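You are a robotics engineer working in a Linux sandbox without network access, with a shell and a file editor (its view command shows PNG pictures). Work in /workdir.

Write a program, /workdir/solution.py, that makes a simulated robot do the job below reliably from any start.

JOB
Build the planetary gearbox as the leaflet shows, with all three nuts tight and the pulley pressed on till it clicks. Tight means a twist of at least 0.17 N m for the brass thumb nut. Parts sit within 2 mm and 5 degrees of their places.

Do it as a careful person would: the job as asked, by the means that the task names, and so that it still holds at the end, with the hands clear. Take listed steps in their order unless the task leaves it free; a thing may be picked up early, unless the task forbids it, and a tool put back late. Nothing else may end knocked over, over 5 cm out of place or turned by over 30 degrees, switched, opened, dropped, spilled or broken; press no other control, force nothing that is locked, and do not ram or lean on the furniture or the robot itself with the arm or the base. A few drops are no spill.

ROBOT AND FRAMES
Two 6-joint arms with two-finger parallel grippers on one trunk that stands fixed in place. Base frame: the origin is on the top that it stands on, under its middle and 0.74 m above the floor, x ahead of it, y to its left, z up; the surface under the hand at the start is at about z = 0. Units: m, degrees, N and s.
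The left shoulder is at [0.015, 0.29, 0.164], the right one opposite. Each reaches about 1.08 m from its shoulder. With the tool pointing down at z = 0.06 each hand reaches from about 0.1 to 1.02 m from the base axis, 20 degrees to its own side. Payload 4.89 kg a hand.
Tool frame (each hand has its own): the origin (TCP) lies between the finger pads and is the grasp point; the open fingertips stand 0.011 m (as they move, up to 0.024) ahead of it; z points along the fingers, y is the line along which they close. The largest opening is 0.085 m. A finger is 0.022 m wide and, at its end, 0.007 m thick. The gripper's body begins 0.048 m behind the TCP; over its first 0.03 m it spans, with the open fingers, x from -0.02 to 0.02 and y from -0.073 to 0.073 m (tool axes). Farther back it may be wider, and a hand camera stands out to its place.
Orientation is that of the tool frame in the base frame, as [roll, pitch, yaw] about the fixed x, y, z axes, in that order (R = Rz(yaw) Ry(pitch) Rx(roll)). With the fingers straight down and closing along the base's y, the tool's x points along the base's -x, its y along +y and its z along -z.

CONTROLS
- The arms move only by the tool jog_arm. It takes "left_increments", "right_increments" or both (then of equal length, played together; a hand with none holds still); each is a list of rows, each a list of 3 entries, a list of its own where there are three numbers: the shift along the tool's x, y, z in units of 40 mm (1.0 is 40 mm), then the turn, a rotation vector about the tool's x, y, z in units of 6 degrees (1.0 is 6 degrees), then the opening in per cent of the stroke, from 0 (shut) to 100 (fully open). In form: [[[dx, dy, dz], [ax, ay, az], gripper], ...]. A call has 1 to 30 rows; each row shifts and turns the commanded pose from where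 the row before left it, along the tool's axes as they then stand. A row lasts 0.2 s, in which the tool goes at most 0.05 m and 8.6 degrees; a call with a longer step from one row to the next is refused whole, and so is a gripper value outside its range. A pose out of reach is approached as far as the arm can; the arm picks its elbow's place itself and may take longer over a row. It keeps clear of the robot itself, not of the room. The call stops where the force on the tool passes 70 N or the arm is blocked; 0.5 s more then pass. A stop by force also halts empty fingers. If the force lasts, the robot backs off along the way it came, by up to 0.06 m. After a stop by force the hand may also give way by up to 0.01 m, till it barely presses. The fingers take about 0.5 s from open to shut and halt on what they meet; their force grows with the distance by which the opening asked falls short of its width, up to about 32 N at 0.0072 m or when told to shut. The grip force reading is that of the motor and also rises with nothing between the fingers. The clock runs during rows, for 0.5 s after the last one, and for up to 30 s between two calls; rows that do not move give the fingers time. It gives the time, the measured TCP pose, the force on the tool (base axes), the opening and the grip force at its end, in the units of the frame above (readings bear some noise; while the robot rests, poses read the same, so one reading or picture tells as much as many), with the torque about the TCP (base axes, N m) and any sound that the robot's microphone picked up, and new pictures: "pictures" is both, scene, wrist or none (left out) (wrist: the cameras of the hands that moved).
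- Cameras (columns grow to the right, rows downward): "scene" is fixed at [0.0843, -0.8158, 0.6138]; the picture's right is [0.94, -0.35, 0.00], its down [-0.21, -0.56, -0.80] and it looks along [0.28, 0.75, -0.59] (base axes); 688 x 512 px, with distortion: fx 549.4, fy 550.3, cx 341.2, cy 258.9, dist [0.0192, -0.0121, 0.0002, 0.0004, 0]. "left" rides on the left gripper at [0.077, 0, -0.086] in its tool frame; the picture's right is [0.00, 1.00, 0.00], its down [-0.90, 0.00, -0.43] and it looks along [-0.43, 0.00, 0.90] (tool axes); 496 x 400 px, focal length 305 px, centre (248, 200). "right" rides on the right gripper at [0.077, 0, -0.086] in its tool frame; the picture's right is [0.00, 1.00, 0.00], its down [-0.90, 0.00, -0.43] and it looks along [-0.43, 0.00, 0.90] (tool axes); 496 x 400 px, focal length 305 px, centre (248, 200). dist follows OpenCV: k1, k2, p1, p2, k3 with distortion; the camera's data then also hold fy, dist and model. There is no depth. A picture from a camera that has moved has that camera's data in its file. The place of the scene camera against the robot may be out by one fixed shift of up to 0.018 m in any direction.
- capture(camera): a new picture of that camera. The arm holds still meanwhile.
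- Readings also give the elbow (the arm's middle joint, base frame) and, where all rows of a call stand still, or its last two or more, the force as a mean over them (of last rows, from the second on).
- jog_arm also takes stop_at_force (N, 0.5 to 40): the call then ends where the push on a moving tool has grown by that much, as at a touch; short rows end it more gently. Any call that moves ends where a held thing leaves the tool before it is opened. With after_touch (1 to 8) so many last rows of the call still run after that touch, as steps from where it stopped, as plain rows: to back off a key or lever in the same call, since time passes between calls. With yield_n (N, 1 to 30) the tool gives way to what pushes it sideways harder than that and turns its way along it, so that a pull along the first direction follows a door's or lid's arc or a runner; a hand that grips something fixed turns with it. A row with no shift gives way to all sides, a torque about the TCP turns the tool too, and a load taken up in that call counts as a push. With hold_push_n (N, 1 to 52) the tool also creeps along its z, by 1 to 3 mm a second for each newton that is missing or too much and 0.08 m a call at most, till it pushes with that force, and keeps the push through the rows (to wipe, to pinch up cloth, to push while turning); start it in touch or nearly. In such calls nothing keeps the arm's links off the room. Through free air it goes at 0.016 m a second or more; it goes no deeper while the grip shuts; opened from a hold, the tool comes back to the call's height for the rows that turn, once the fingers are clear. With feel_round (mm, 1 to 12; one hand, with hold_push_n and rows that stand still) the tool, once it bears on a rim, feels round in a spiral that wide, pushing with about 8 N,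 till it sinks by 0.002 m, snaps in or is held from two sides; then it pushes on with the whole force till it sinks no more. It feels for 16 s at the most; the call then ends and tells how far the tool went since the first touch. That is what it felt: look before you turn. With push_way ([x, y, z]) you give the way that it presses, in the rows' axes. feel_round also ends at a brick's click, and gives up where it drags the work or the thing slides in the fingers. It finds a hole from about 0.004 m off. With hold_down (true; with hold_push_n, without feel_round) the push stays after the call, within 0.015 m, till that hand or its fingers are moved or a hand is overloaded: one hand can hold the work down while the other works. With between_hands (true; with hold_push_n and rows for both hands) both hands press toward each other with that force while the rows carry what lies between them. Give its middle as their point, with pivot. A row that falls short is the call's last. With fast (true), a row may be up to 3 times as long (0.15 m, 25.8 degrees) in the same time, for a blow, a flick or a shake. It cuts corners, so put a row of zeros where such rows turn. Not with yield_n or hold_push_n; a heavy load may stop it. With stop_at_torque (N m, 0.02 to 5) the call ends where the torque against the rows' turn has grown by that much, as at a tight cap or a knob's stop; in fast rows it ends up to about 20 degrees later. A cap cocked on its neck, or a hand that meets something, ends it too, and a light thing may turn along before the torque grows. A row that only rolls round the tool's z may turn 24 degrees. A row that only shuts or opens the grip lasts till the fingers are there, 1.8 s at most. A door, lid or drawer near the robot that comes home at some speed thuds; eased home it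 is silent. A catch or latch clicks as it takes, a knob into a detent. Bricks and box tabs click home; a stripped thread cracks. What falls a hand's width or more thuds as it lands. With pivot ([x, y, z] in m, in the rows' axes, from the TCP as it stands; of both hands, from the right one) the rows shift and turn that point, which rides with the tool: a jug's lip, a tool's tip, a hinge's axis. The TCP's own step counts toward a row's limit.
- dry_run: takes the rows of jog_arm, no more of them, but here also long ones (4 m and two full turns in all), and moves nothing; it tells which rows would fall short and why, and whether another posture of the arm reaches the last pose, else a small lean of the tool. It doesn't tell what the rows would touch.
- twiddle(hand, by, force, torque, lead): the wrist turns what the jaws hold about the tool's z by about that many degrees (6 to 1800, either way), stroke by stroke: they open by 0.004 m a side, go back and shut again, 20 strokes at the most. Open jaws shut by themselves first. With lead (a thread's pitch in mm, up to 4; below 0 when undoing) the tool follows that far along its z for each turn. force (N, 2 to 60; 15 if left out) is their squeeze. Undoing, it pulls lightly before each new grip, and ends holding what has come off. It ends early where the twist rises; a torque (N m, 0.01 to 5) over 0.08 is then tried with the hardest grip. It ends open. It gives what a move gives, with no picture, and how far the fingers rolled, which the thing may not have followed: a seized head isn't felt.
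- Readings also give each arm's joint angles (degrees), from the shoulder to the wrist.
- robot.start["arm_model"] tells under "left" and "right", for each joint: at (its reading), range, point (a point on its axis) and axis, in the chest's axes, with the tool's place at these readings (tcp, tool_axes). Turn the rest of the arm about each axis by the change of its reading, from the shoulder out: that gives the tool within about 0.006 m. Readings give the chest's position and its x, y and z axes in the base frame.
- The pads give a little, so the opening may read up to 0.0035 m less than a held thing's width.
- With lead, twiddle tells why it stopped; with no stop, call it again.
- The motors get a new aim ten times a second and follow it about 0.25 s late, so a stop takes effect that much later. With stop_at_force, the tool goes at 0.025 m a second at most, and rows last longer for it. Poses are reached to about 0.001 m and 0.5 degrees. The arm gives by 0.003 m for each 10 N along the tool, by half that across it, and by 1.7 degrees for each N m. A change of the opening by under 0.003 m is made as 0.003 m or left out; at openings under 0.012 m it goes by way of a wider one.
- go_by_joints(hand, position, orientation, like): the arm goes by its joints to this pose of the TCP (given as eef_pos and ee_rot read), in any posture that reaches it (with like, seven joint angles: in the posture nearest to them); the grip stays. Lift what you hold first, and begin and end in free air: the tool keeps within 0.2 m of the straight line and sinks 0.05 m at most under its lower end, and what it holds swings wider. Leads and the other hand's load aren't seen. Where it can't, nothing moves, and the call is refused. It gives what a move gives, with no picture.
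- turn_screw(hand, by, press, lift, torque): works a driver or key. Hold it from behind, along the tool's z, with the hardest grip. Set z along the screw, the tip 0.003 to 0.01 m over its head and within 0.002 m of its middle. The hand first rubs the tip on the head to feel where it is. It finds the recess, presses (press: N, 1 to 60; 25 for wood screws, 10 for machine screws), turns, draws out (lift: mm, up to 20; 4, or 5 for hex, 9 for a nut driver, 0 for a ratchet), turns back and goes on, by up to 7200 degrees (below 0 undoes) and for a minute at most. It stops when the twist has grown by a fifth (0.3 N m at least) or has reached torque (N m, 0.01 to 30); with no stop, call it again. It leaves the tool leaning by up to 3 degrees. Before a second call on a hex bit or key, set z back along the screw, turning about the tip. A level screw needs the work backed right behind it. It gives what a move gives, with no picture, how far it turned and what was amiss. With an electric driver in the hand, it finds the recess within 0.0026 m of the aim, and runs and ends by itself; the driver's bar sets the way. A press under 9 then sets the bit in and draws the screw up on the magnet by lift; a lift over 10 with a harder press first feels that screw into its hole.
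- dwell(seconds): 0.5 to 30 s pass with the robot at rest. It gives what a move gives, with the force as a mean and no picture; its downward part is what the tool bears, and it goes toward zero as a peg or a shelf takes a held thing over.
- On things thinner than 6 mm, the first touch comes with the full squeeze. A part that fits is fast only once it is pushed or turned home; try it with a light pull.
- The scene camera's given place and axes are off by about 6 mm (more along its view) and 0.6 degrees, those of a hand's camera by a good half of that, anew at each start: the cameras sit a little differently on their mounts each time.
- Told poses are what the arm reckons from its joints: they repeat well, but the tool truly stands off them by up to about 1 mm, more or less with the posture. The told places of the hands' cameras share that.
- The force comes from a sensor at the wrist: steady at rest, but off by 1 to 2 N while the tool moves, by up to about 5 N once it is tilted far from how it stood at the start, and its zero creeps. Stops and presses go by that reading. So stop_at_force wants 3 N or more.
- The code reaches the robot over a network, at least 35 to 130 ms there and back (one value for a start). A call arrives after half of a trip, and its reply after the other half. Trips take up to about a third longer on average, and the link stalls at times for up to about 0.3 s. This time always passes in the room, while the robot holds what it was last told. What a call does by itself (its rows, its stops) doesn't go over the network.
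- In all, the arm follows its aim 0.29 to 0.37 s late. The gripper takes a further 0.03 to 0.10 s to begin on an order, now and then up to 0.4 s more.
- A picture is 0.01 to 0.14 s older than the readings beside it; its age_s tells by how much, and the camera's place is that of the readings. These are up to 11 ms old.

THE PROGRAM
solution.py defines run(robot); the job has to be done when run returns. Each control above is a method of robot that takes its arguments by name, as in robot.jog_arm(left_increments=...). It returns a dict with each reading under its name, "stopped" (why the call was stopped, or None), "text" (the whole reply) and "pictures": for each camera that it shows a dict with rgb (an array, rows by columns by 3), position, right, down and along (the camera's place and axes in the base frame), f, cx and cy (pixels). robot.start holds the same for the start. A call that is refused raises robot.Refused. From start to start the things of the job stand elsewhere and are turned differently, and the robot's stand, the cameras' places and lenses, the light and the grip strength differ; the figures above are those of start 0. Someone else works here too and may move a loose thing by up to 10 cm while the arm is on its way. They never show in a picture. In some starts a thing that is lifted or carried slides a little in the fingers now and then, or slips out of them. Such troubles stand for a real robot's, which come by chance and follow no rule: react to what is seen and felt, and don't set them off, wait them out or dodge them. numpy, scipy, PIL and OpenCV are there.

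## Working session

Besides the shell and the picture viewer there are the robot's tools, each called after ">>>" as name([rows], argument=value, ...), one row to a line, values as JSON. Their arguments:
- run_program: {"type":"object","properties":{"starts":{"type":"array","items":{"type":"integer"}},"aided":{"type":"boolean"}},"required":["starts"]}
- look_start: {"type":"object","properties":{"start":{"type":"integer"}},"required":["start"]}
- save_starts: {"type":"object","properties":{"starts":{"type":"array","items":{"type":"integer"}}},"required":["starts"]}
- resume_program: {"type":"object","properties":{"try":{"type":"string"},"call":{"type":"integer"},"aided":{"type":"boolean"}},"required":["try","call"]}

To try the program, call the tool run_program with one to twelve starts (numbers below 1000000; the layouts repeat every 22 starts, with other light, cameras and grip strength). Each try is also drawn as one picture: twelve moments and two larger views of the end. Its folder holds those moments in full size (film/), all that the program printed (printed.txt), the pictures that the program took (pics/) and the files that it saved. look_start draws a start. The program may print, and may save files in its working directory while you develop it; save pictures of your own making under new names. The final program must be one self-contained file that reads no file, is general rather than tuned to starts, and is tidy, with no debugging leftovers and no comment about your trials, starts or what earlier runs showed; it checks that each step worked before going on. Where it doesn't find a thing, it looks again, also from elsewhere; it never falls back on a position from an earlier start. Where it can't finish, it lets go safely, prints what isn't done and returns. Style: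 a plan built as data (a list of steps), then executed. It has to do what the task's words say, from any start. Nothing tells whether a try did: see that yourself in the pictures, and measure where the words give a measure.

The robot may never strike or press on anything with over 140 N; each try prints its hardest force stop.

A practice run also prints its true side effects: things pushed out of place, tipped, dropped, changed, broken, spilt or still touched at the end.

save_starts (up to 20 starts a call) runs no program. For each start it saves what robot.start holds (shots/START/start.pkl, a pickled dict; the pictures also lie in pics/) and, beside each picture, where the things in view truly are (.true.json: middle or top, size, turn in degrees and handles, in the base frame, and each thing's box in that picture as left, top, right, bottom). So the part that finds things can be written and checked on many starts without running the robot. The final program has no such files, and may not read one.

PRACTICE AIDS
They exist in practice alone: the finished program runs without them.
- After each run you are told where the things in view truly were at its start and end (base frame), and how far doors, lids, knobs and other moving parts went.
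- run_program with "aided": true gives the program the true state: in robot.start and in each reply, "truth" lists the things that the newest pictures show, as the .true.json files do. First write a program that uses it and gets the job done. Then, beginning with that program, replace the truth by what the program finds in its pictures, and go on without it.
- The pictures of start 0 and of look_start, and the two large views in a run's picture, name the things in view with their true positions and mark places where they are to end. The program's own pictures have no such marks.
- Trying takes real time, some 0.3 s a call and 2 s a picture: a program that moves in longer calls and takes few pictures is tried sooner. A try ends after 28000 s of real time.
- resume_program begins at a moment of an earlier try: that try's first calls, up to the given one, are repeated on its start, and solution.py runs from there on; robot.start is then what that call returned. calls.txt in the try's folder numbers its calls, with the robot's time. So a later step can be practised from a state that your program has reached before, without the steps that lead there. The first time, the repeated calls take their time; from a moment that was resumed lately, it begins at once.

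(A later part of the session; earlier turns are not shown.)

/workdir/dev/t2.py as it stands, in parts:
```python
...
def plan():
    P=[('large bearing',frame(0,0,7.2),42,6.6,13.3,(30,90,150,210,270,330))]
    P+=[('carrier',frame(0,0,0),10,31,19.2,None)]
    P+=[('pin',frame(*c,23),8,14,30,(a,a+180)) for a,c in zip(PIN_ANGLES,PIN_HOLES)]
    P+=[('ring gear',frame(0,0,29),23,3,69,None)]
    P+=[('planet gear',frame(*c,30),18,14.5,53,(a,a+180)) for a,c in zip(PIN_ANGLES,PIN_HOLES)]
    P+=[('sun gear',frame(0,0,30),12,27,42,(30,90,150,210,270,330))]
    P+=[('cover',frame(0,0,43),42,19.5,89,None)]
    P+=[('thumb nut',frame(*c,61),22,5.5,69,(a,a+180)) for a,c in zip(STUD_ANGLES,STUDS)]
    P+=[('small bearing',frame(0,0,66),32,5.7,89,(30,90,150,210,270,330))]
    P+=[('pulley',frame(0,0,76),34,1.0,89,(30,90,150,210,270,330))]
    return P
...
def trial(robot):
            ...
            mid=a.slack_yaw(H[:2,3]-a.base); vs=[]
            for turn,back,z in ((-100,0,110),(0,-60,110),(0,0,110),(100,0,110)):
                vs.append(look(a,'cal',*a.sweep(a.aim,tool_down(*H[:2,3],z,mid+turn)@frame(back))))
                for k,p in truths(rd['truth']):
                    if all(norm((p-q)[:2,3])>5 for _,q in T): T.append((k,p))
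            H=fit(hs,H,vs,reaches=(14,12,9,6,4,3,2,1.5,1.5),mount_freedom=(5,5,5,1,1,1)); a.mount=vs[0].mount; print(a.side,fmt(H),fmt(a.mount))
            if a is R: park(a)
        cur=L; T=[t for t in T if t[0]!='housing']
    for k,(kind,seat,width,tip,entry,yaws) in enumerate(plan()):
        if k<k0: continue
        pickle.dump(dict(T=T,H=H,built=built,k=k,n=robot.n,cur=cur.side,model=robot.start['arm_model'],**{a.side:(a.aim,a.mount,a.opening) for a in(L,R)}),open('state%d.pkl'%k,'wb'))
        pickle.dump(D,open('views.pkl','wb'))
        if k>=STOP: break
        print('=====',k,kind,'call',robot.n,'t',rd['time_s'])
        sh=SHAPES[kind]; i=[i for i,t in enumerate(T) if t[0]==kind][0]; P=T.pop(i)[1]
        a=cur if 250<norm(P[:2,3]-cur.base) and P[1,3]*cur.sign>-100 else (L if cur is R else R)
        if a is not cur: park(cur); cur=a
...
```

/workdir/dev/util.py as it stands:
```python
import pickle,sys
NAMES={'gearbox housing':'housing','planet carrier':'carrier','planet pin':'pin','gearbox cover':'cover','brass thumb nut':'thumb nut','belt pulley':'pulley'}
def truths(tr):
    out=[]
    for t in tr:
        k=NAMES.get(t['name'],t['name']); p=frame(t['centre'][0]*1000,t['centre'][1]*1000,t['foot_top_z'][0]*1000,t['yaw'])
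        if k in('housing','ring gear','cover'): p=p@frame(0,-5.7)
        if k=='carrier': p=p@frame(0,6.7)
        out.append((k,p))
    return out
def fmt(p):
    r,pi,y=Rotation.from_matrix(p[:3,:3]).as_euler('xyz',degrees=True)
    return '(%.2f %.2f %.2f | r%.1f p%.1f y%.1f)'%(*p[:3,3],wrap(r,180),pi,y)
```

>>> run_program(starts=[17], aided=true)

```text
start 17: the program ran to its end; ended at 309 s after 182 calls; force stops 0; side effects: none; picture: runs/010_start17/film.png
truly, at the start (base frame, m): gearbox housing middle [0.259, 0.051, 0.034], turned -91.0 degrees; large bearing middle [0.13, -0.045, 0.006], turned -62.0 degrees; planet carrier middle [0.047, 0.086, 0.021], turned -1.0 degrees; planet pin middle [0.175, 0.078, 0.015], turned 137.0 degrees; planet gear middle [0.162, 0.132, 0.011], turned -30.0 degrees; planet pin middle [0.507, 0.397, 0.015], turned -118.0 degrees; planet gear middle [0.421, 0.339, 0.011], turned -94.0 degrees; planet pin middle [0.376, -0.038, 0.015], turned 116.0 degrees; planet gear middle [0.416, 0.235, 0.011], turned 66.0 degrees; ring gear middle [0.387, -0.129, 0.007], turned -172.0 degrees; sun gear middle [0.208, -0.123, 0.03], turned 77.0 degrees; gearbox cover middle [0.475, -0.289, 0.014], turned 137.0 degrees; small bearing middle [0.178, -0.237, 0.005], turned 142.0 degrees; brass thumb nut middle [0.436, 0.123, 0.007], turned -42.0 degrees; brass thumb nut middle [0.366, 0.056, 0.007], turned -95.0 degrees; brass thumb nut middle [0.211, -0.049, 0.007], turned 3.0 degrees
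truly, at the end (base frame, m): gearbox housing middle [0.259, 0.051, 0.034], turned -91.0 degrees; planet carrier middle [0.257, 0.045, 0.022], turned 31.0 degrees; planet pin middle [0.267, 0.028, 0.039], turned 96.0 degrees; planet gear middle [0.267, 0.028, 0.041], turned -39.0 degrees; planet pin middle [0.267, 0.075, 0.039], turned 112.0 degrees; planet gear middle [0.267, 0.075, 0.041], turned -38.0 degrees; planet pin middle [0.227, 0.051, 0.039], turned 157.0 degrees; planet gear middle [0.226, 0.051, 0.041], turned 82.0 degrees; ring gear middle [0.259, 0.051, 0.037], turned -91.0 degrees; sun gear middle [0.254, 0.051, 0.06], turned 95.0 degrees; small bearing middle [0.178, -0.237, 0.005], turned 142.0 degrees; brass thumb nut middle [0.436, 0.123, 0.007], turned -42.0 degrees; brass thumb nut middle [0.366, 0.056, 0.007], turned -95.0 degrees; brass thumb nut middle [0.211, -0.049, 0.007], turned 3.0 degrees; belt pulley middle [0.421, -0.024, 0.008], turned 150.0 degrees; shaft rest middle [0.31, 0.27, 0.011], turned -90.0 degrees
```

```bash
cd /workdir; cat runs/010*/log.txt | cut -c1-420
```

```text
right (254.02 50.60 0.00 | r0.0 p0.0 y-90.9) (79.26 3.21 -91.30 | r-25.0 p0.3 y90.1)
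left (254.17 50.26 0.00 | r0.0 p0.0 y-90.9) (77.86 -1.53 -92.11 | r-25.4 p0.3 y90.3)
===== 0 large bearing call 22 t 49.4
table (130.03 -46.08 0.00 | r0.0 p0.0 y-63.1) truth (130.00 -45.00 0.00 | r0.0 p0.0 y-62.0) score 0.86
grip 42.0 24.3 [0.3 0.4 0.1] err (-0.57 -0.50 -0.69 | r-0.1 p0.1 y-0.1)
held (0.01 -0.19 30.87 | r-0.3 p1.1 y177.4) was (0.51 0.45 29.80 | r-0.1 p0.1 y177.4) score 0.78 F [0.8 0.  0. ] [0.01 0.12 0.01]
assembly by housing (253.97 50.23 0.00 | r0.0 p0.0 y-90.8) moved (0.03 -0.20 0.00 | r0.0 p0.0 y0.2) score 0.66
above err [ 0.25 -0.11  0.53] F [ 0.4 -0.3 -0.2]
down part at (0.28 0.31 6.93 | r0.1 p-0.0 y32.9) seat [0.  0.  7.2] F [-0.7  0.5  4.1] T [0.02 0.07 0.01] gap 42.0 []
placed (-0.07 0.13 7.50 | r0.0 p0.0 y33.0) wanted (-0.00 0.00 6.93 | r0.0 p0.0 y33.0) score 0.90 truth ([0.254, 0.051, 0.014], [0.008, 0.02], -57.0, 0) housing ([0.259, 0.051, 0.034], [0.0, 0.069], -91.0, 0)
===== 1 carrier call 37 t 72.8
table (47.14 92.42 0.00 | r0.0 p0.0 y-0.9) truth (47.12 92.70 0.00 | r0.0 p0.0 y-1.0) score 0.71
grip 10.0 23.3 [-0.1  0.   0.8] err (0.13 -0.42 -0.70 | r-0.1 p-0.2 y0.1)
held (-0.34 -0.40 57.35 | r-0.1 p-0.5 y111.8) was (0.06 0.32 56.40 | r0.1 p-0.2 y111.4) score 0.61 F [ 0.5 -0.3 -1. ] [0.03 0.07 0.  ]
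assembly by housing (254.00 50.61 0.00 | r0.0 p0.0 y-90.8) moved (-0.38 0.02 0.00 | r0.0 p0.0 y0.0) score 0.67
above err [ 0.07 -0.45  0.95] F [-0.1 -0.4 -0.6]
down part at (0.61 0.42 0.05 | r0.0 p-0.1 y120.0) seat [0. 0. 0.] F [ 0.4 -0.3  0.5] T [0.04 0.06 0.01] gap 10.0 ["stopped in row 17 (left hand): the force on the tool changed by as much as was asked; the commanded pose now lies on the row's line, as far along as the tool got"]
placed (0.05 -0.18 2.01 | r0.0 p0.0 y120.3) wanted (-0.00 0.00 0.05 | r0.0 p0.0 y120.0) score 0.72 truth ([0.257, 0.045, 0.022], [0.001, 0.043], 30.0, 0) housing ([0.259, 0.051, 0.034], [0.0, 0.069], -91.0, 0)
===== 2 pin call 52 t 95.3
table (174.66 77.50 0.00 | r0.0 p0.0 y137.0) truth (175.00 78.00 0.00 | r0.0 p0.0 y137.0) score 0.54
grip 8.0 24.2 [ 0.  -0.4  0.1] err (-0.00 0.11 -0.12 | r0.0 p-0.1 y0.2)
held (-0.89 -0.53 38.87 | r-0.2 p-0.2 y22.0) was (0.07 -0.11 38.80 | r0.0 p0.1 y22.0) score 0.57 F [ 0.9 -0.1  0.1] [0.01 0.13 0.02]
assembly by housing (253.91 50.16 0.00 | r0.0 p0.0 y-90.7) moved (0.46 -0.09 0.00 | r0.0 p0.0 y0.0) score 0.65
carrier (-0.19 0.26 0.00 | r0.0 p0.0 y0.3)
above err [-0.24 -0.2  -0.37] F [0.9 0.  0.6]
down part at (23.66 14.58 22.53 | r0.0 p0.2 y-171.5) seat [23.4 13.5 23. ] F [ 1.  -1.2  5.2] T [-0.06  0.09  0.01] gap 8.0 []
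placed (23.45 14.56 23.46 | r0.0 p0.0 y-171.7) wanted (23.11 13.90 22.53 | r0.0 p0.0 y-171.7) score 0.39 truth ([0.268, 0.028, 0.039], [0.024, 0.054], 98.0, 0) housing ([0.259, 0.051, 0.034], [0.0, 0.069], -91.0, 0)
===== 3 pin call 67 t 115.3
table (506.83 397.11 0.00 | r0.0 p0.0 y-118.1) truth (507.00 397.00 0.00 | r0.0 p0.0 y-118.0) score 0.53
grip 8.0 23.7 [ 0.9 -0.3  0.7] err (-0.38 -0.41 0.78 | r0.1 p0.2 y0.1)
held (-0.82 0.50 37.93 | r0.0 p0.0 y-48.5) was (0.25 0.48 37.90 | r0.1 p-0.2 y-48.5) score 0.22 F [ 0.5 -0.3  0.3] [0.04 0.08 0.02]
assembly by housing (253.96 50.13 0.00 | r0.0 p0.0 y-91.0) moved (0.03 0.05 0.00 | r0.0 p0.0 y-0.2) score 0.62
carrier (-0.24 0.54 0.00 | r0.0 p0.0 y1.4)
above err [-0.28  1.09 -0.33] F [ 0.1 -0.4 -0.4]
down part at (-24.16 13.54 22.77 | r0.2 p0.1 y-160.9) seat [-23.4  13.5  23. ] F [ 0.1 -0.3  1.6] T [0.02 0.   0.01] gap 8.0 ["stopped in row 9 (left hand): the force on the tool changed by as much as was asked; the commanded pose now lies on the row's line, as far along as the tool got"]
placed (-24.30 13.29 22.26 | r0.0 p0.0 y-160.6) wanted (-23.95 13.46 22.77 | r0.0 p0.0 y-160.6) score 0.73 truth ([0.267, 0.075, 0.039], [0.024, 0.054], 109.0, 0) housing ([0.259, 0.051, 0.034], [0.0, 0.069], -91.0, 0)
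===== 4 pin call 82 t 140.2
table (375.76 -38.71 0.00 | r0.0 p0.0 y116.0) truth (376.00 -38.00 0.00 | r0.0 p0.0 y116.0) score 0.54
grip 8.0 23.2 [ 0.5 -0.6 -0.3] err (0.26 0.05 -0.42 | r0.0 p0.2 y0.3)
held (-0.76 -0.02 39.05 | r0.1 p-0.1 y21.5) was (-0.39 -0.05 39.10 | r-0.1 p-0.2 y21.5) score 0.63 F [-0.3 -0.2  0. ] [ 0.03 -0.05  0.01]
assembly by housing (254.05 50.02 0.00 | r0.0 p0.0 y-91.0) moved (0.10 0.09 0.00 | r0.0 p0.0 y-0.0) score 0.61
carrier (-0.21 -0.07 0.00 | r0.0 p0.0 y1.5)
above err [ 0.18  0.6  -0.05] F [0.6 0.1 0. ]
down part at (0.21 -26.79 23.35 | r0.0 p0.0 y-111.7) seat [ -0. -27.  23.] F [ 0.2 -0.5  1.5] T [0.06 0.03 0.01] gap 8.0 ["stopped in row 9 (left hand): the force on the tool changed by as much as was asked; the commanded pose now lies on the row's line, as far along as the tool got"]
placed (-0.02 -27.08 23.45 | r0.0 p0.0 y-111.5) wanted (0.51 -27.06 23.35 | r0.0 p0.0 y-111.5) score 0.46 truth ([0.227, 0.051, 0.039], [0.024, 0.054], 157.0, 0) housing ([0.259, 0.051, 0.034], [0.0, 0.069], -91.0, 0)
===== 5 ring gear call 97 t 161.9
table (386.28 -124.20 0.00 | r0.0 p0.0 y-172.0) truth (386.21 -123.36 0.00 | r0.0 p0.0 y-172.0) score 0.70
grip 23.2 23.8 [-0.2  2.2 -0.2] err (1.90 -0.43 1.67 | r0.0 p0.2 y-0.0)
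held (-2.18 50.92 26.53 | r0.6 p-0.6 y-0.2) was (-2.03 51.33 25.69 | r-0.0 p-0.2 y0.0) score 0.68 F [-0.7 -0.1 -4.5] [ 0.01 -0.29  0.  ]
assembly by housing (254.11 50.59 0.00 | r0.0 p0.0 y-90.7) moved (-0.57 0.05 0.00 | r0.0 p0.0 y0.3) score 0.75
above err [-3.26 -0.76 -1.12] F [-0.4 -0.5 -4.1]
down part at (0.71 -3.31 68.47 | r-0.1 p-0.0 y0.1) seat [ 0.  0. 29.] F [-0.1 -0.3 -2.9] T [ 0.09 -0.17  0.01] gap 23.2 ["stopped in row 4 (right hand): the force on the tool changed by as much as was asked; the commanded pose now lies on the row's line, as far along as the tool got"]
feel part at (0.31 -0.33 29.75 | r-0.2 p-0.6 y-0.6) seat [ 0.  0. 29.] F [-0.4  0.3 -2.3] T [ 0.   -0.09 -0.04] gap 23.2 ['the right tool went since the first touch: [0.0028, 0.0003, -0.0389]', 'stopped in row 3 (right hand): it sank and bears again, or is held from two sides; the commanded pose is now the measured one']
down part at (0.17 -0.18 29.66 | r-0.1 p-0.5 y-0.6) seat [ 0.  0. 29.] F [-2.1 -1.6  4.4] T [-0.02 -0.11  0.03] gap 22.8 []
placed (-0.00 -0.01 29.31 | r0.0 p0.0 y-0.1) wanted (0.00 0.00 29.66 | r0.0 p0.0 y0.0) score 0.71 truth ([0.259, 0.05, 0.037], [0.03, 0.044], -91.0, 0) housing ([0.259, 0.051, 0.034], [0.0, 0.069], -91.0, 0)
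===== 6 planet gear call 116 t 197.3
table (162.48 131.30 0.00 | r0.0 p0.0 y-30.5) truth (162.00 132.00 0.00 | r0.0 p0.0 y-30.0) score 0.62
grip 17.2 24.1 [-0.4  0.4  0.3] err (1.33 0.06 -0.11 | r0.1 p0.1 y-0.0)
held (-2.18 -0.09 39.63 | r0.2 p0.7 y164.4) was (-1.40 0.00 39.20 | r0.1 p0.1 y164.6) score 0.60 F [ 0.5 -0.1 -0.8] [0.01 0.08 0.01]
assembly by ring gear (254.03 50.43 0.00 | r0.0 p0.0 y-90.6) moved (0.16 -0.07 0.00 | r0.0 p0.0 y0.1) score 0.73
above err [-0.88  0.57 -1.53] F [ 0.5 -0.2 -0.4]
down part at (23.25 13.43 29.17 | r-0.2 p0.2 y51.2) seat [23.4 13.5 30. ] F [ 1.  -1.1  0.4] T [-0.01  0.03  0.02] gap 17.2 ["stopped in row 20 (left hand): the force on the tool changed by as much as was asked; the commanded pose now lies on the row's line, as far along as the tool got"]
placed (22.30 12.97 31.67 | r0.0 p0.0 y50.8) wanted (22.99 14.16 29.17 | r0.0 p0.0 y51.1) score 0.63 truth ([0.267, 0.028, 0.041], [0.03, 0.052], -39.0, 0) housing ([0.259, 0.051, 0.034], [0.0, 0.069], -91.0, 0)
===== 7 planet gear call 133 t 227.8
table (421.42 338.83 0.00 | r0.0 p0.0 y-93.7) truth (421.00 339.00 0.00 | r0.0 p0.0 y-94.0) score 0.56
grip 17.6 23.4 [ 0.2 -0.3  0.7] err (0.49 0.24 0.39 | r0.0 p0.2 y0.2)
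held (-1.65 -0.15 39.22 | r1.0 p-0.3 y-78.6) was (-0.63 -0.24 38.70 | r0.2 p-0.0 y-79.1) score 0.63 F [ 0.5 -0.1 -0.7] [0.02 0.08 0.02]
assembly by ring gear (254.04 50.58 0.00 | r0.0 p0.0 y-90.5) moved (-0.15 0.00 0.00 | r0.0 p0.0 y0.1) score 0.70
above err [-0.58  0.62  0.38] F [ 0.9 -0.7 -1.2]
down part at (-24.63 12.79 29.48 | r-0.1 p0.2 y50.6) seat [-23.4  13.5  30. ] F [ 0.9 -0.8  1.1] T [0.   0.01 0.01] gap 17.6 ["stopped in row 20 (left hand): the force on the tool changed by as much as was asked; the commanded pose now lies on the row's line, as far along as the tool got"]
placed (-24.04 12.22 31.12 | r0.0 p0.0 y48.8) wanted (-23.81 12.73 29.48 | r0.0 p0.0 y50.7) score 0.62 truth ([0.266, 0.075, 0.041], [0.03, 0.052], -41.0, 0) housing ([0.259, 0.051, 0.034], [0.0, 0.069], -91.0, 0)
===== 8 planet gear call 148 t 251.9
table (416.58 235.29 0.00 | r0.0 p0.0 y66.3) truth (416.00 235.00 0.00 | r0.0 p0.0 y66.0) score 0.58
grip 17.2 23.8 [ 0.1 -0.4  0. ] err (0.26 0.48 1.09 | r0.1 p0.3 y-0.0)
held (-0.70 -0.16 38.29 | r-0.3 p0.2 y105.1) was (-0.46 -0.41 38.00 | r-0.3 p0.2 y104.7) score 0.57 F [ 0.7 -0.2 -0.4] [0.02 0.11 0.02]
assembly by ring gear (254.04 50.72 0.00 | r0.0 p0.0 y-90.2) moved (-0.15 0.00 0.00 | r0.0 p0.0 y0.3) score 0.70
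above err [-0.43  1.1   0.21] F [ 0.9 -0.6 -0.4]
down part at (0.39 -27.55 30.31 | r0.2 p0.1 y171.9) seat [ -0. -27.  30.] F [ 1.4 -0.8  0.8] T [0.01 0.13 0.03] gap 17.2 ["stopped in row 20 (left hand): the force on the tool changed by as much as was asked; the commanded pose now lies on the row's line, as far along as the tool got"]
placed (0.27 -27.38 29.93 | r0.0 p0.0 y172.0) wanted (0.51 -27.00 30.31 | r0.0 p0.0 y172.1) score 0.61 truth ([0.226, 0.051, 0.041], [0.03, 0.052], 82.0, 0) housing ([0.259, 0.051, 0.034], [0.0, 0.069], -91.0, 0)
===== 9 sun gear call 163 t 275.1
table (208.79 -123.00 0.00 | r0.0 p0.0 y76.9) truth (208.00 -123.00 0.00 | r0.0 p0.0 y77.0) score 0.63
grip 12.0 23.4 [-0.4  0.1 -0.1] err (-0.92 0.12 -0.00 | r0.1 p-0.4 y0.1)
held (2.72 0.54 51.76 | r0.1 p-0.0 y143.7) was (1.28 -0.04 51.69 | r0.3 p-0.3 y144.0) score 0.42 F [ 0.  -0.3 -1.1] [ 0.04 -0.01  0.  ]
assembly by ring gear (253.89 51.71 0.00 | r0.0 p0.0 y-90.5) moved (-0.98 -0.15 0.00 | r0.0 p0.0 y-0.3) score 0.75
above err [0.68 0.51 1.54] F [ 0.  -0.3  2.3]
down part at (-0.89 1.12 46.43 | r-0.3 p-0.0 y-173.2) seat [ 0.  0. 30.] F [0.2 0.4 0.1] T [ 0.01 -0.02  0.01] gap 11.6 ["stopped in row 4 (right hand): the force on the tool changed by as much as was asked; the commanded pose now lies on the row's line, as far along as the tool got"]
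feel part at (-0.96 0.68 35.75 | r0.1 p0.2 y-173.2) seat [ 0.  0. 30.] F [-0.3  0.1  0.4] T [ 0.04 -0.04  0.  ] gap 11.6 ['the right tool went since the first touch: [-0.0004, 0.0004, -0.0105]', 'stopped in row 3 (right hand): it sank and bears again, or is held from two sides; the commanded pose is now the measured one']
down part at (-1.24 0.82 35.14 | r0.1 p0.1 y-173.2) seat [ 0.  0. 30.] F [ 0.   0.4 -1. ] T [ 0.04 -0.06  0.  ] gap 11.6 ["stopped in row 5 (right hand): the force on the tool changed by as much as was asked; the commanded pose now lies on the row's line, as far along as the tool got"]
placed (0.93 0.18 33.56 | r0.0 p0.0 y-174.7) wanted (0.00 0.00 35.14 | r0.0 p0.0 y-173.2) score 0.63 truth ([0.254, 0.051, 0.06], [0.03, 0.089], 95.0, 0) housing ([0.259, 0.051, 0.034], [0.0, 0.069], -91.0, 0)
```

```bash
cd /workdir
cat > mk.sh <<'E'
cd /workdir; cat src/p[1-3]_*.py > core.py; (cat core.py dev/util.py dev/$1; echo "$2") > solution.py
E
ls runs/010_start17/ | tr '\n' ' '; python3 -c "
import pickle,sys; sys.path+=['.']
print(pickle.load(open('runs/010_start17/state10.pkl','rb'))['n'])"; sed -i "s/frame(0,0,43),42/frame(0,0,44),42/; s/frame(\*c,61)/frame(*c,62)/; s/frame(0,0,66),32/frame(0,0,67),32/; s/frame(0,0,76),34/frame(0,0,77),34/" dev/t2.py;  sed -i "s/^    for k,(kind,seat,width/    if not [1 for t in T if t[0]=='pulley']: T.append(('pulley',frame(421,-24)))\n&/" dev/t2.py; sh mk.sh t2.py "RESUME='/workdir/runs/010_start17/state10.pkl'; STOP=16; OFFSET={}"
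```

```text
calls.txt film film.png log.txt pics printed.txt solution.py state0.pkl state1.pkl state10.pkl state2.pkl state3.pkl state4.pkl state5.pkl state6.pkl state7.pkl state8.pkl state9.pkl views.pkl 182
```

>>> resume_program(try="runs/010_start17", call=182, aided=true)

```text
start 17: the program ran to its end; ended at 837 s after 107 calls; force stops 0; side effects: none; picture: runs/011_start17/film.png
truly, at the start (base frame, m): gearbox housing middle [0.259, 0.051, 0.034], turned -91.0 degrees; large bearing middle [0.13, -0.045, 0.006], turned -62.0 degrees; planet carrier middle [0.047, 0.086, 0.021], turned -1.0 degrees; planet pin middle [0.175, 0.078, 0.015], turned 137.0 degrees; planet gear middle [0.162, 0.132, 0.011], turned -30.0 degrees; planet pin middle [0.507, 0.397, 0.015], turned -118.0 degrees; planet gear middle [0.421, 0.339, 0.011], turned -94.0 degrees; planet pin middle [0.376, -0.038, 0.015], turned 116.0 degrees; planet gear middle [0.416, 0.235, 0.011], turned 66.0 degrees; ring gear middle [0.387, -0.129, 0.007], turned -172.0 degrees; sun gear middle [0.208, -0.123, 0.03], turned 77.0 degrees; gearbox cover middle [0.475, -0.289, 0.014], turned 137.0 degrees; small bearing middle [0.178, -0.237, 0.005], turned 142.0 degrees; brass thumb nut middle [0.436, 0.123, 0.007], turned -42.0 degrees; brass thumb nut middle [0.366, 0.056, 0.007], turned -95.0 degrees; brass thumb nut middle [0.211, -0.049, 0.007], turned 3.0 degrees
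truly, at the end (base frame, m): gearbox housing middle [0.258, 0.051, 0.034], turned -90.0 degrees; large bearing middle [0.252, 0.051, 0.014], turned -56.0 degrees; planet carrier middle [0.255, 0.046, 0.022], turned 31.0 degrees; planet pin middle [0.266, 0.028, 0.039], turned 97.0 degrees; planet gear middle [0.266, 0.028, 0.041], turned -38.0 degrees; planet pin middle [0.265, 0.075, 0.039], turned 111.0 degrees; planet gear middle [0.265, 0.075, 0.041], turned -39.0 degrees; planet pin middle [0.225, 0.05, 0.039], turned 158.0 degrees; planet gear middle [0.225, 0.05, 0.041], turned 84.0 degrees; ring gear middle [0.258, 0.051, 0.037], turned -90.0 degrees; sun gear middle [0.252, 0.051, 0.06], turned 96.0 degrees; gearbox cover middle [0.42, -0.08, 0.022], turned 141.0 degrees; small bearing middle [0.178, -0.237, 0.005], turned 142.0 degrees; brass thumb nut middle [0.392, 0.189, 0.007], turned -50.0 degrees; brass thumb nut middle [0.225, 0.098, 0.069], turned -135.0 degrees; brass thumb nut middle [0.225, 0.004, 0.069], turned -35.0 degrees
```

```bash
cd /workdir; cat runs/011*/log.txt | sed 's/the commanded pose now lies on the row.s line, as far along as the tool got//; s/the force on the tool changed by as much as was asked/force/' | cut -c1-520
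```

```text
===== 10 cover call 182 t 309.2
table (478.30 -285.94 0.00 | r0.0 p0.0 y136.8) truth (478.89 -284.83 0.00 | r0.0 p0.0 y137.0) score 0.75
grip 41.6 23.5 [ 0.2 -0.3 -0.6] err (0.29 0.55 -0.69 | r0.3 p0.0 y0.0)
held (-2.67 1.40 42.64 | r-0.5 p0.3 y45.8) was (-0.29 -0.32 42.70 | r-0.2 p0.2 y44.3) score 0.07 F [ 0.2 -0.3 -1. ] [0.03 0.02 0.01]
assembly by ring gear (254.30 51.59 0.00 | r0.0 p0.0 y-90.2) moved (0.11 0.41 0.00 | r0.0 p0.0 y0.3) score 0.85
above err [ 0.1   0.17 -0.36] F [-0.6  0.  -0.4]
down part at (-0.10 0.66 70.33 | r0.4 p0.5 y-120.0) seat [ 0.  0. 44.] F [-0.1  0.2  0. ] T [-0.01 -0.01  0.01] gap 0.0 ["stopped in row 18 (right hand): force; "]
feel part at (0.98 0.78 70.25 | r-0.1 p0.4 y-119.9) seat [ 0.  0. 44.] F [-0.3  2.1  5.9] T [0.02 0.03 0.  ] gap 0.0 ['the right tool went since the first touch: [0.0, -0.0014, 0.0001]']
down part at (1.45 0.79 70.16 | r-0.4 p0.2 y-119.9) seat [ 0.  0. 44.] F [-0.3  1.1  1.3] T [ 0.   -0.05  0.01] gap 0.0 ["stopped in row 4 (right hand): force; "]
placed (-0.24 -0.64 70.56 | r0.0 p0.0 y-120.7) wanted (0.00 0.00 70.16 | r0.0 p0.0 y-120.0) score 0.19 truth ([0.436, -0.099, 0.021], [-0.005, 0.047], 141.0, 9) housing ([0.259, 0.051, 0.034], [0.0, 0.069], -91.0, 0)
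===== 11 thumb nut call 199 t 352.5
table (436.91 122.96 0.00 | r0.0 p0.0 y-42.8) truth (436.00 123.00 0.00 | r0.0 p0.0 y-42.0) score 0.76
grip 0.0 19.8 [ 0.4 -0.2  0.1] err (0.10 0.22 1.52 | r0.1 p0.3 y-0.0)
held (-0.25 -0.17 28.40 | r0.2 p0.2 y-160.1) was (-0.25 -0.17 28.40 | r0.2 p0.2 y-160.1) score 0.00 F [ 0.  -0.1 -0.1] [0.01 0.01 0.01]
assembly by cover (253.77 51.41 0.00 | r0.0 p0.0 y-89.3) moved (0.18 -0.53 0.00 | r0.0 p0.0 y0.9) score 0.30
above err [ 0.49  0.33 -1.3 ] F [ 0.3 -0.2  0.4]
down part at (-0.87 54.10 64.60 | r-0.2 p0.3 y70.0) seat [ 0. 54. 62.] F [ 1.2 -0.4  1.1] T [0.05 0.14 0.01] gap 0.0 ["stopped in row 8 (left hand): force; "]
twiddle t=377.3 part at (-0.87 54.10 64.60 | r-0.2 p0.3 y70.0) seat [ 0. 54. 62.] F [ 0.9 -0.3  0.8] T [0.05 0.12 0.01] gap 0.0 ['fingers rolled: 0.0', 'strokes: 0', 'stopped: the jaws are shut, and hold nothing']
placed (-0.00 54.46 65.12 | r0.0 p0.0 y70.0) wanted (0.00 54.00 64.60 | r0.0 p0.0 y70.0) score 0.08 truth ([0.366, 0.056, 0.007], [0.0, 0.014], -95.0, 0) housing ([0.259, 0.051, 0.034], [0.0, 0.069], -91.0, 0)
===== 12 thumb nut call 217 t 381.4
table (366.77 55.30 0.00 | r0.0 p0.0 y-94.1) truth (366.00 56.00 0.00 | r0.0 p0.0 y-95.0) score 0.77
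grip 21.2 23.2 [0.2 0.  0.8] err (-0.07 -0.08 0.02 | r-0.1 p0.0 y0.0)
held (0.13 -0.24 30.36 | r-0.9 p-0.0 y-105.4) was (0.07 0.03 29.90 | r-0.0 p0.1 y-105.4) score 0.75 F [ 0.3 -0.3  0. ] [0.05 0.05 0.02]
assembly by cover (253.99 50.55 0.00 | r0.0 p0.0 y-90.1) moved (0.86 0.21 0.00 | r0.0 p0.0 y-0.8) score 0.31
above err [-0.24 -0.07 -0.16] F [ 0.9 -0.3 -0.5]
down part at (-46.47 -27.07 67.54 | r0.1 p0.1 y-44.8) seat [-46.8 -27.   62. ] F [0.7 0.1 0.5] T [0.01 0.1  0.03] gap 21.2 ["stopped in row 5 (left hand): force; "]
twiddle t=456.6 part at (-46.66 -26.27 65.44 | r-0.2 p0.9 y-175.2) seat [-46.8 -27.   62. ] F [0.9 0.2 0.3] T [-0.02  0.12 -0.01] gap 32.800000000000004 ['fingers rolled: 1030.0', 'strokes: 7']
twiddle t=515.8 part at (-47.15 -27.55 63.24 | r0.5 p0.3 y-175.2) seat [-46.8 -27.   62. ] F [ 0.4 -0.2  0.5] T [0.02 0.07 0.  ] gap 32.800000000000004 ['fingers rolled: 900.0', 'strokes: 6']
twiddle t=549.1 part at (-46.86 -28.33 62.04 | r-0.3 p-0.3 y12.4) seat [-46.8 -27.   62. ] F [0.3 0.2 0. ] T [-0.02  0.04 -0.01] gap 32.800000000000004 ['fingers rolled: 228.0', 'strokes: 4', 'stopped: the twist at the wrist rose to the torque asked for']
placed (-47.08 -28.39 63.10 | r0.0 p0.0 y-45.0) wanted (-46.77 -27.00 62.04 | r0.0 p0.0 y-45.0) score 0.71 truth ([0.225, 0.098, 0.069], [0.062, 0.076], -135.0, 0) housing ([0.258, 0.052, 0.034], [0.0, 0.069], -90.0, 0)
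===== 13 thumb nut call 235 t 553.7
table (211.70 -49.86 0.00 | r0.0 p0.0 y3.8) truth (211.00 -49.00 0.00 | r0.0 p0.0 y3.0) score 0.80
grip 22.0 24.1 [ 0.8 -0.5  0. ] err (-0.75 0.17 -0.28 | r0.0 p0.0 y-0.0)
held (-0.17 -0.14 30.74 | r0.5 p-0.2 y89.0) was (0.75 -0.17 30.20 | r0.0 p0.0 y89.0) score 0.79 F [ 0.4 -0.6 -0.2] [0.08 0.06 0.02]
assembly by cover (253.90 50.42 0.00 | r0.0 p0.0 y-90.3) moved (0.13 -0.09 0.00 | r0.0 p0.0 y-0.2) score 0.27
above err [ 0.45 -0.08 -0.44] F [ 0.5 -0.4  0.1]
down part at (47.07 -27.35 68.06 | r-0.2 p-0.1 y61.3) seat [ 46.8 -27.   62. ] F [0.  0.2 0.1] T [-0.05  0.04  0.  ] gap 22.0 ["stopped in row 4 (left hand): force; "]
twiddle t=629.1 part at (47.08 -27.67 64.26 | r-0.3 p-0.9 y-19.1) seat [ 46.8 -27.   62. ] F [ 0.9 -0.4 -0.1] T [0.04 0.14 0.  ] gap 32.800000000000004 ['fingers rolled: 980.0', 'strokes: 6']
twiddle t=688.3 part at (46.83 -28.00 60.86 | r-0.3 p0.0 y-19.1) seat [ 46.8 -27.   62. ] F [ 0.6 -0.2  0.2] T [0.04 0.1  0.01] gap 34.0 ['fingers rolled: 900.0', 'strokes: 6']
twiddle t=756.5 part at (47.31 -28.01 58.96 | r0.7 p-0.0 y-140.6) seat [ 46.8 -27.   62. ] F [ 0.9 -0.5  0. ] T [0.07 0.14 0.01] gap 33.6 ['fingers rolled: 442.0', 'strokes: 8', 'stopped: the twist at the wrist rose to the torque asked for']
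placed (46.88 -27.83 61.28 | r0.0 p0.0 y61.0) wanted (46.77 -27.00 58.96 | r0.0 p0.0 y61.0) score 0.73 truth ([0.225, 0.004, 0.069], [0.062, 0.076], -35.0, 0) housing ([0.258, 0.051, 0.034], [0.0, 0.069], -90.0, 0)
===== 14 small bearing call 253 t 760.4
table (177.67 -237.87 0.00 | r0.0 p0.0 y142.8) truth (178.00 -237.00 0.00 | r0.0 p0.0 y142.0) score 0.81
grip 0.0 18.5 [ 0.1  0.1 -0.7] err (-13.03 -0.00 -37.00 | r0.4 p0.2 y0.2)
held (15.75 1.73 66.50 | r-0.4 p0.2 y58.5) was (12.80 0.42 66.44 | r-0.4 p0.2 y58.5) score 0.07 F [ 0.1 -0.3 -1.3] [ 0.05  0.01 -0.01]
assembly by cover (253.47 50.30 0.00 | r0.0 p0.0 y-90.8) moved (0.12 -0.43 0.00 | r0.0 p0.0 y-0.5) score 0.29
above err [13.68  5.53 34.6 ] F [-0.1  0.1 -0.1]
down part at (-4.53 13.17 98.06 | r0.7 p0.0 y-89.3) seat [ 0.  0. 67.] F [-0.4  0.4 -0.2] T [-0.07 -0.06  0.01] gap 0.0 []
feel part at (-3.64 13.39 17.66 | r0.7 p0.0 y-89.3) seat [ 0.  0. 67.] F [ 0.   0.  -0.2] T [-0.01 -0.01  0.  ] gap 0.0 []
down part at (-3.74 13.58 63.96 | r0.7 p0.0 y-89.3) seat [ 0.  0. 67.] F [-0.2  0.  -0.8] T [ 0.   -0.04 -0.02] gap 0.0 []
placed (-0.19 0.27 65.41 | r0.0 p0.0 y-89.0) wanted (0.00 -0.00 63.96 | r0.0 p0.0 y-89.0) score 0.32 truth ([0.178, -0.237, 0.005], [0.0, 0.01], 142.0, 0) housing ([0.258, 0.051, 0.034], [0.0, 0.069], -90.0, 0)
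===== 15 pulley call 273 t 810.2
table (421.03 -24.02 0.00 | r0.0 p0.0 y0.4) truth (421.00 -24.00 0.00 | r0.0 p0.0 y0.0) score 0.66
grip 56.0 2.0 [ 2.3 -1.4  4. ] err (-0.65 -0.05 -0.40 | r-0.3 p-0.2 y-0.3)
held (2.71 0.93 24.87 | r-0.4 p-0.0 y-146.2) was (0.73 -0.08 24.90 | r-0.4 p0.0 y-146.2) score 0.17 F [-0.1  0.  -0.7] [-0.01 -0.02  0.  ]
assembly by cover (254.31 50.28 0.00 | r0.0 p0.0 y-90.6) moved (0.01 0.84 0.00 | r0.0 p0.0 y0.2) score 0.21
above err [-0.4  -0.13  0.43] F [-0.3 -0.2 -0.5]
down part at (-0.05 -0.56 87.83 | r0.2 p0.0 y115.9) seat [ 0.  0. 77.] F [-0.1 -0.8  0.6] T [ 0.08 -0.01  0.  ] gap 0.0 ["stopped in row 6 (right hand): force; "]
press part at (-1.25 -0.27 88.03 | r0.2 p0.0 y115.9) seat [ 0.  0. 77.] F [ 0.  -0.4  0.8] T [ 0.1  -0.05 -0.02] gap 0.0 ["stopped in row 14 (right hand): force; "]
placed (0.13 -0.11 87.88 | r0.0 p0.0 y116.0) wanted (0.00 -0.00 88.03 | r0.0 p0.0 y116.0) score 0.23 truth None housing ([0.258, 0.051, 0.034], [0.0, 0.069], -90.0, 0)
```

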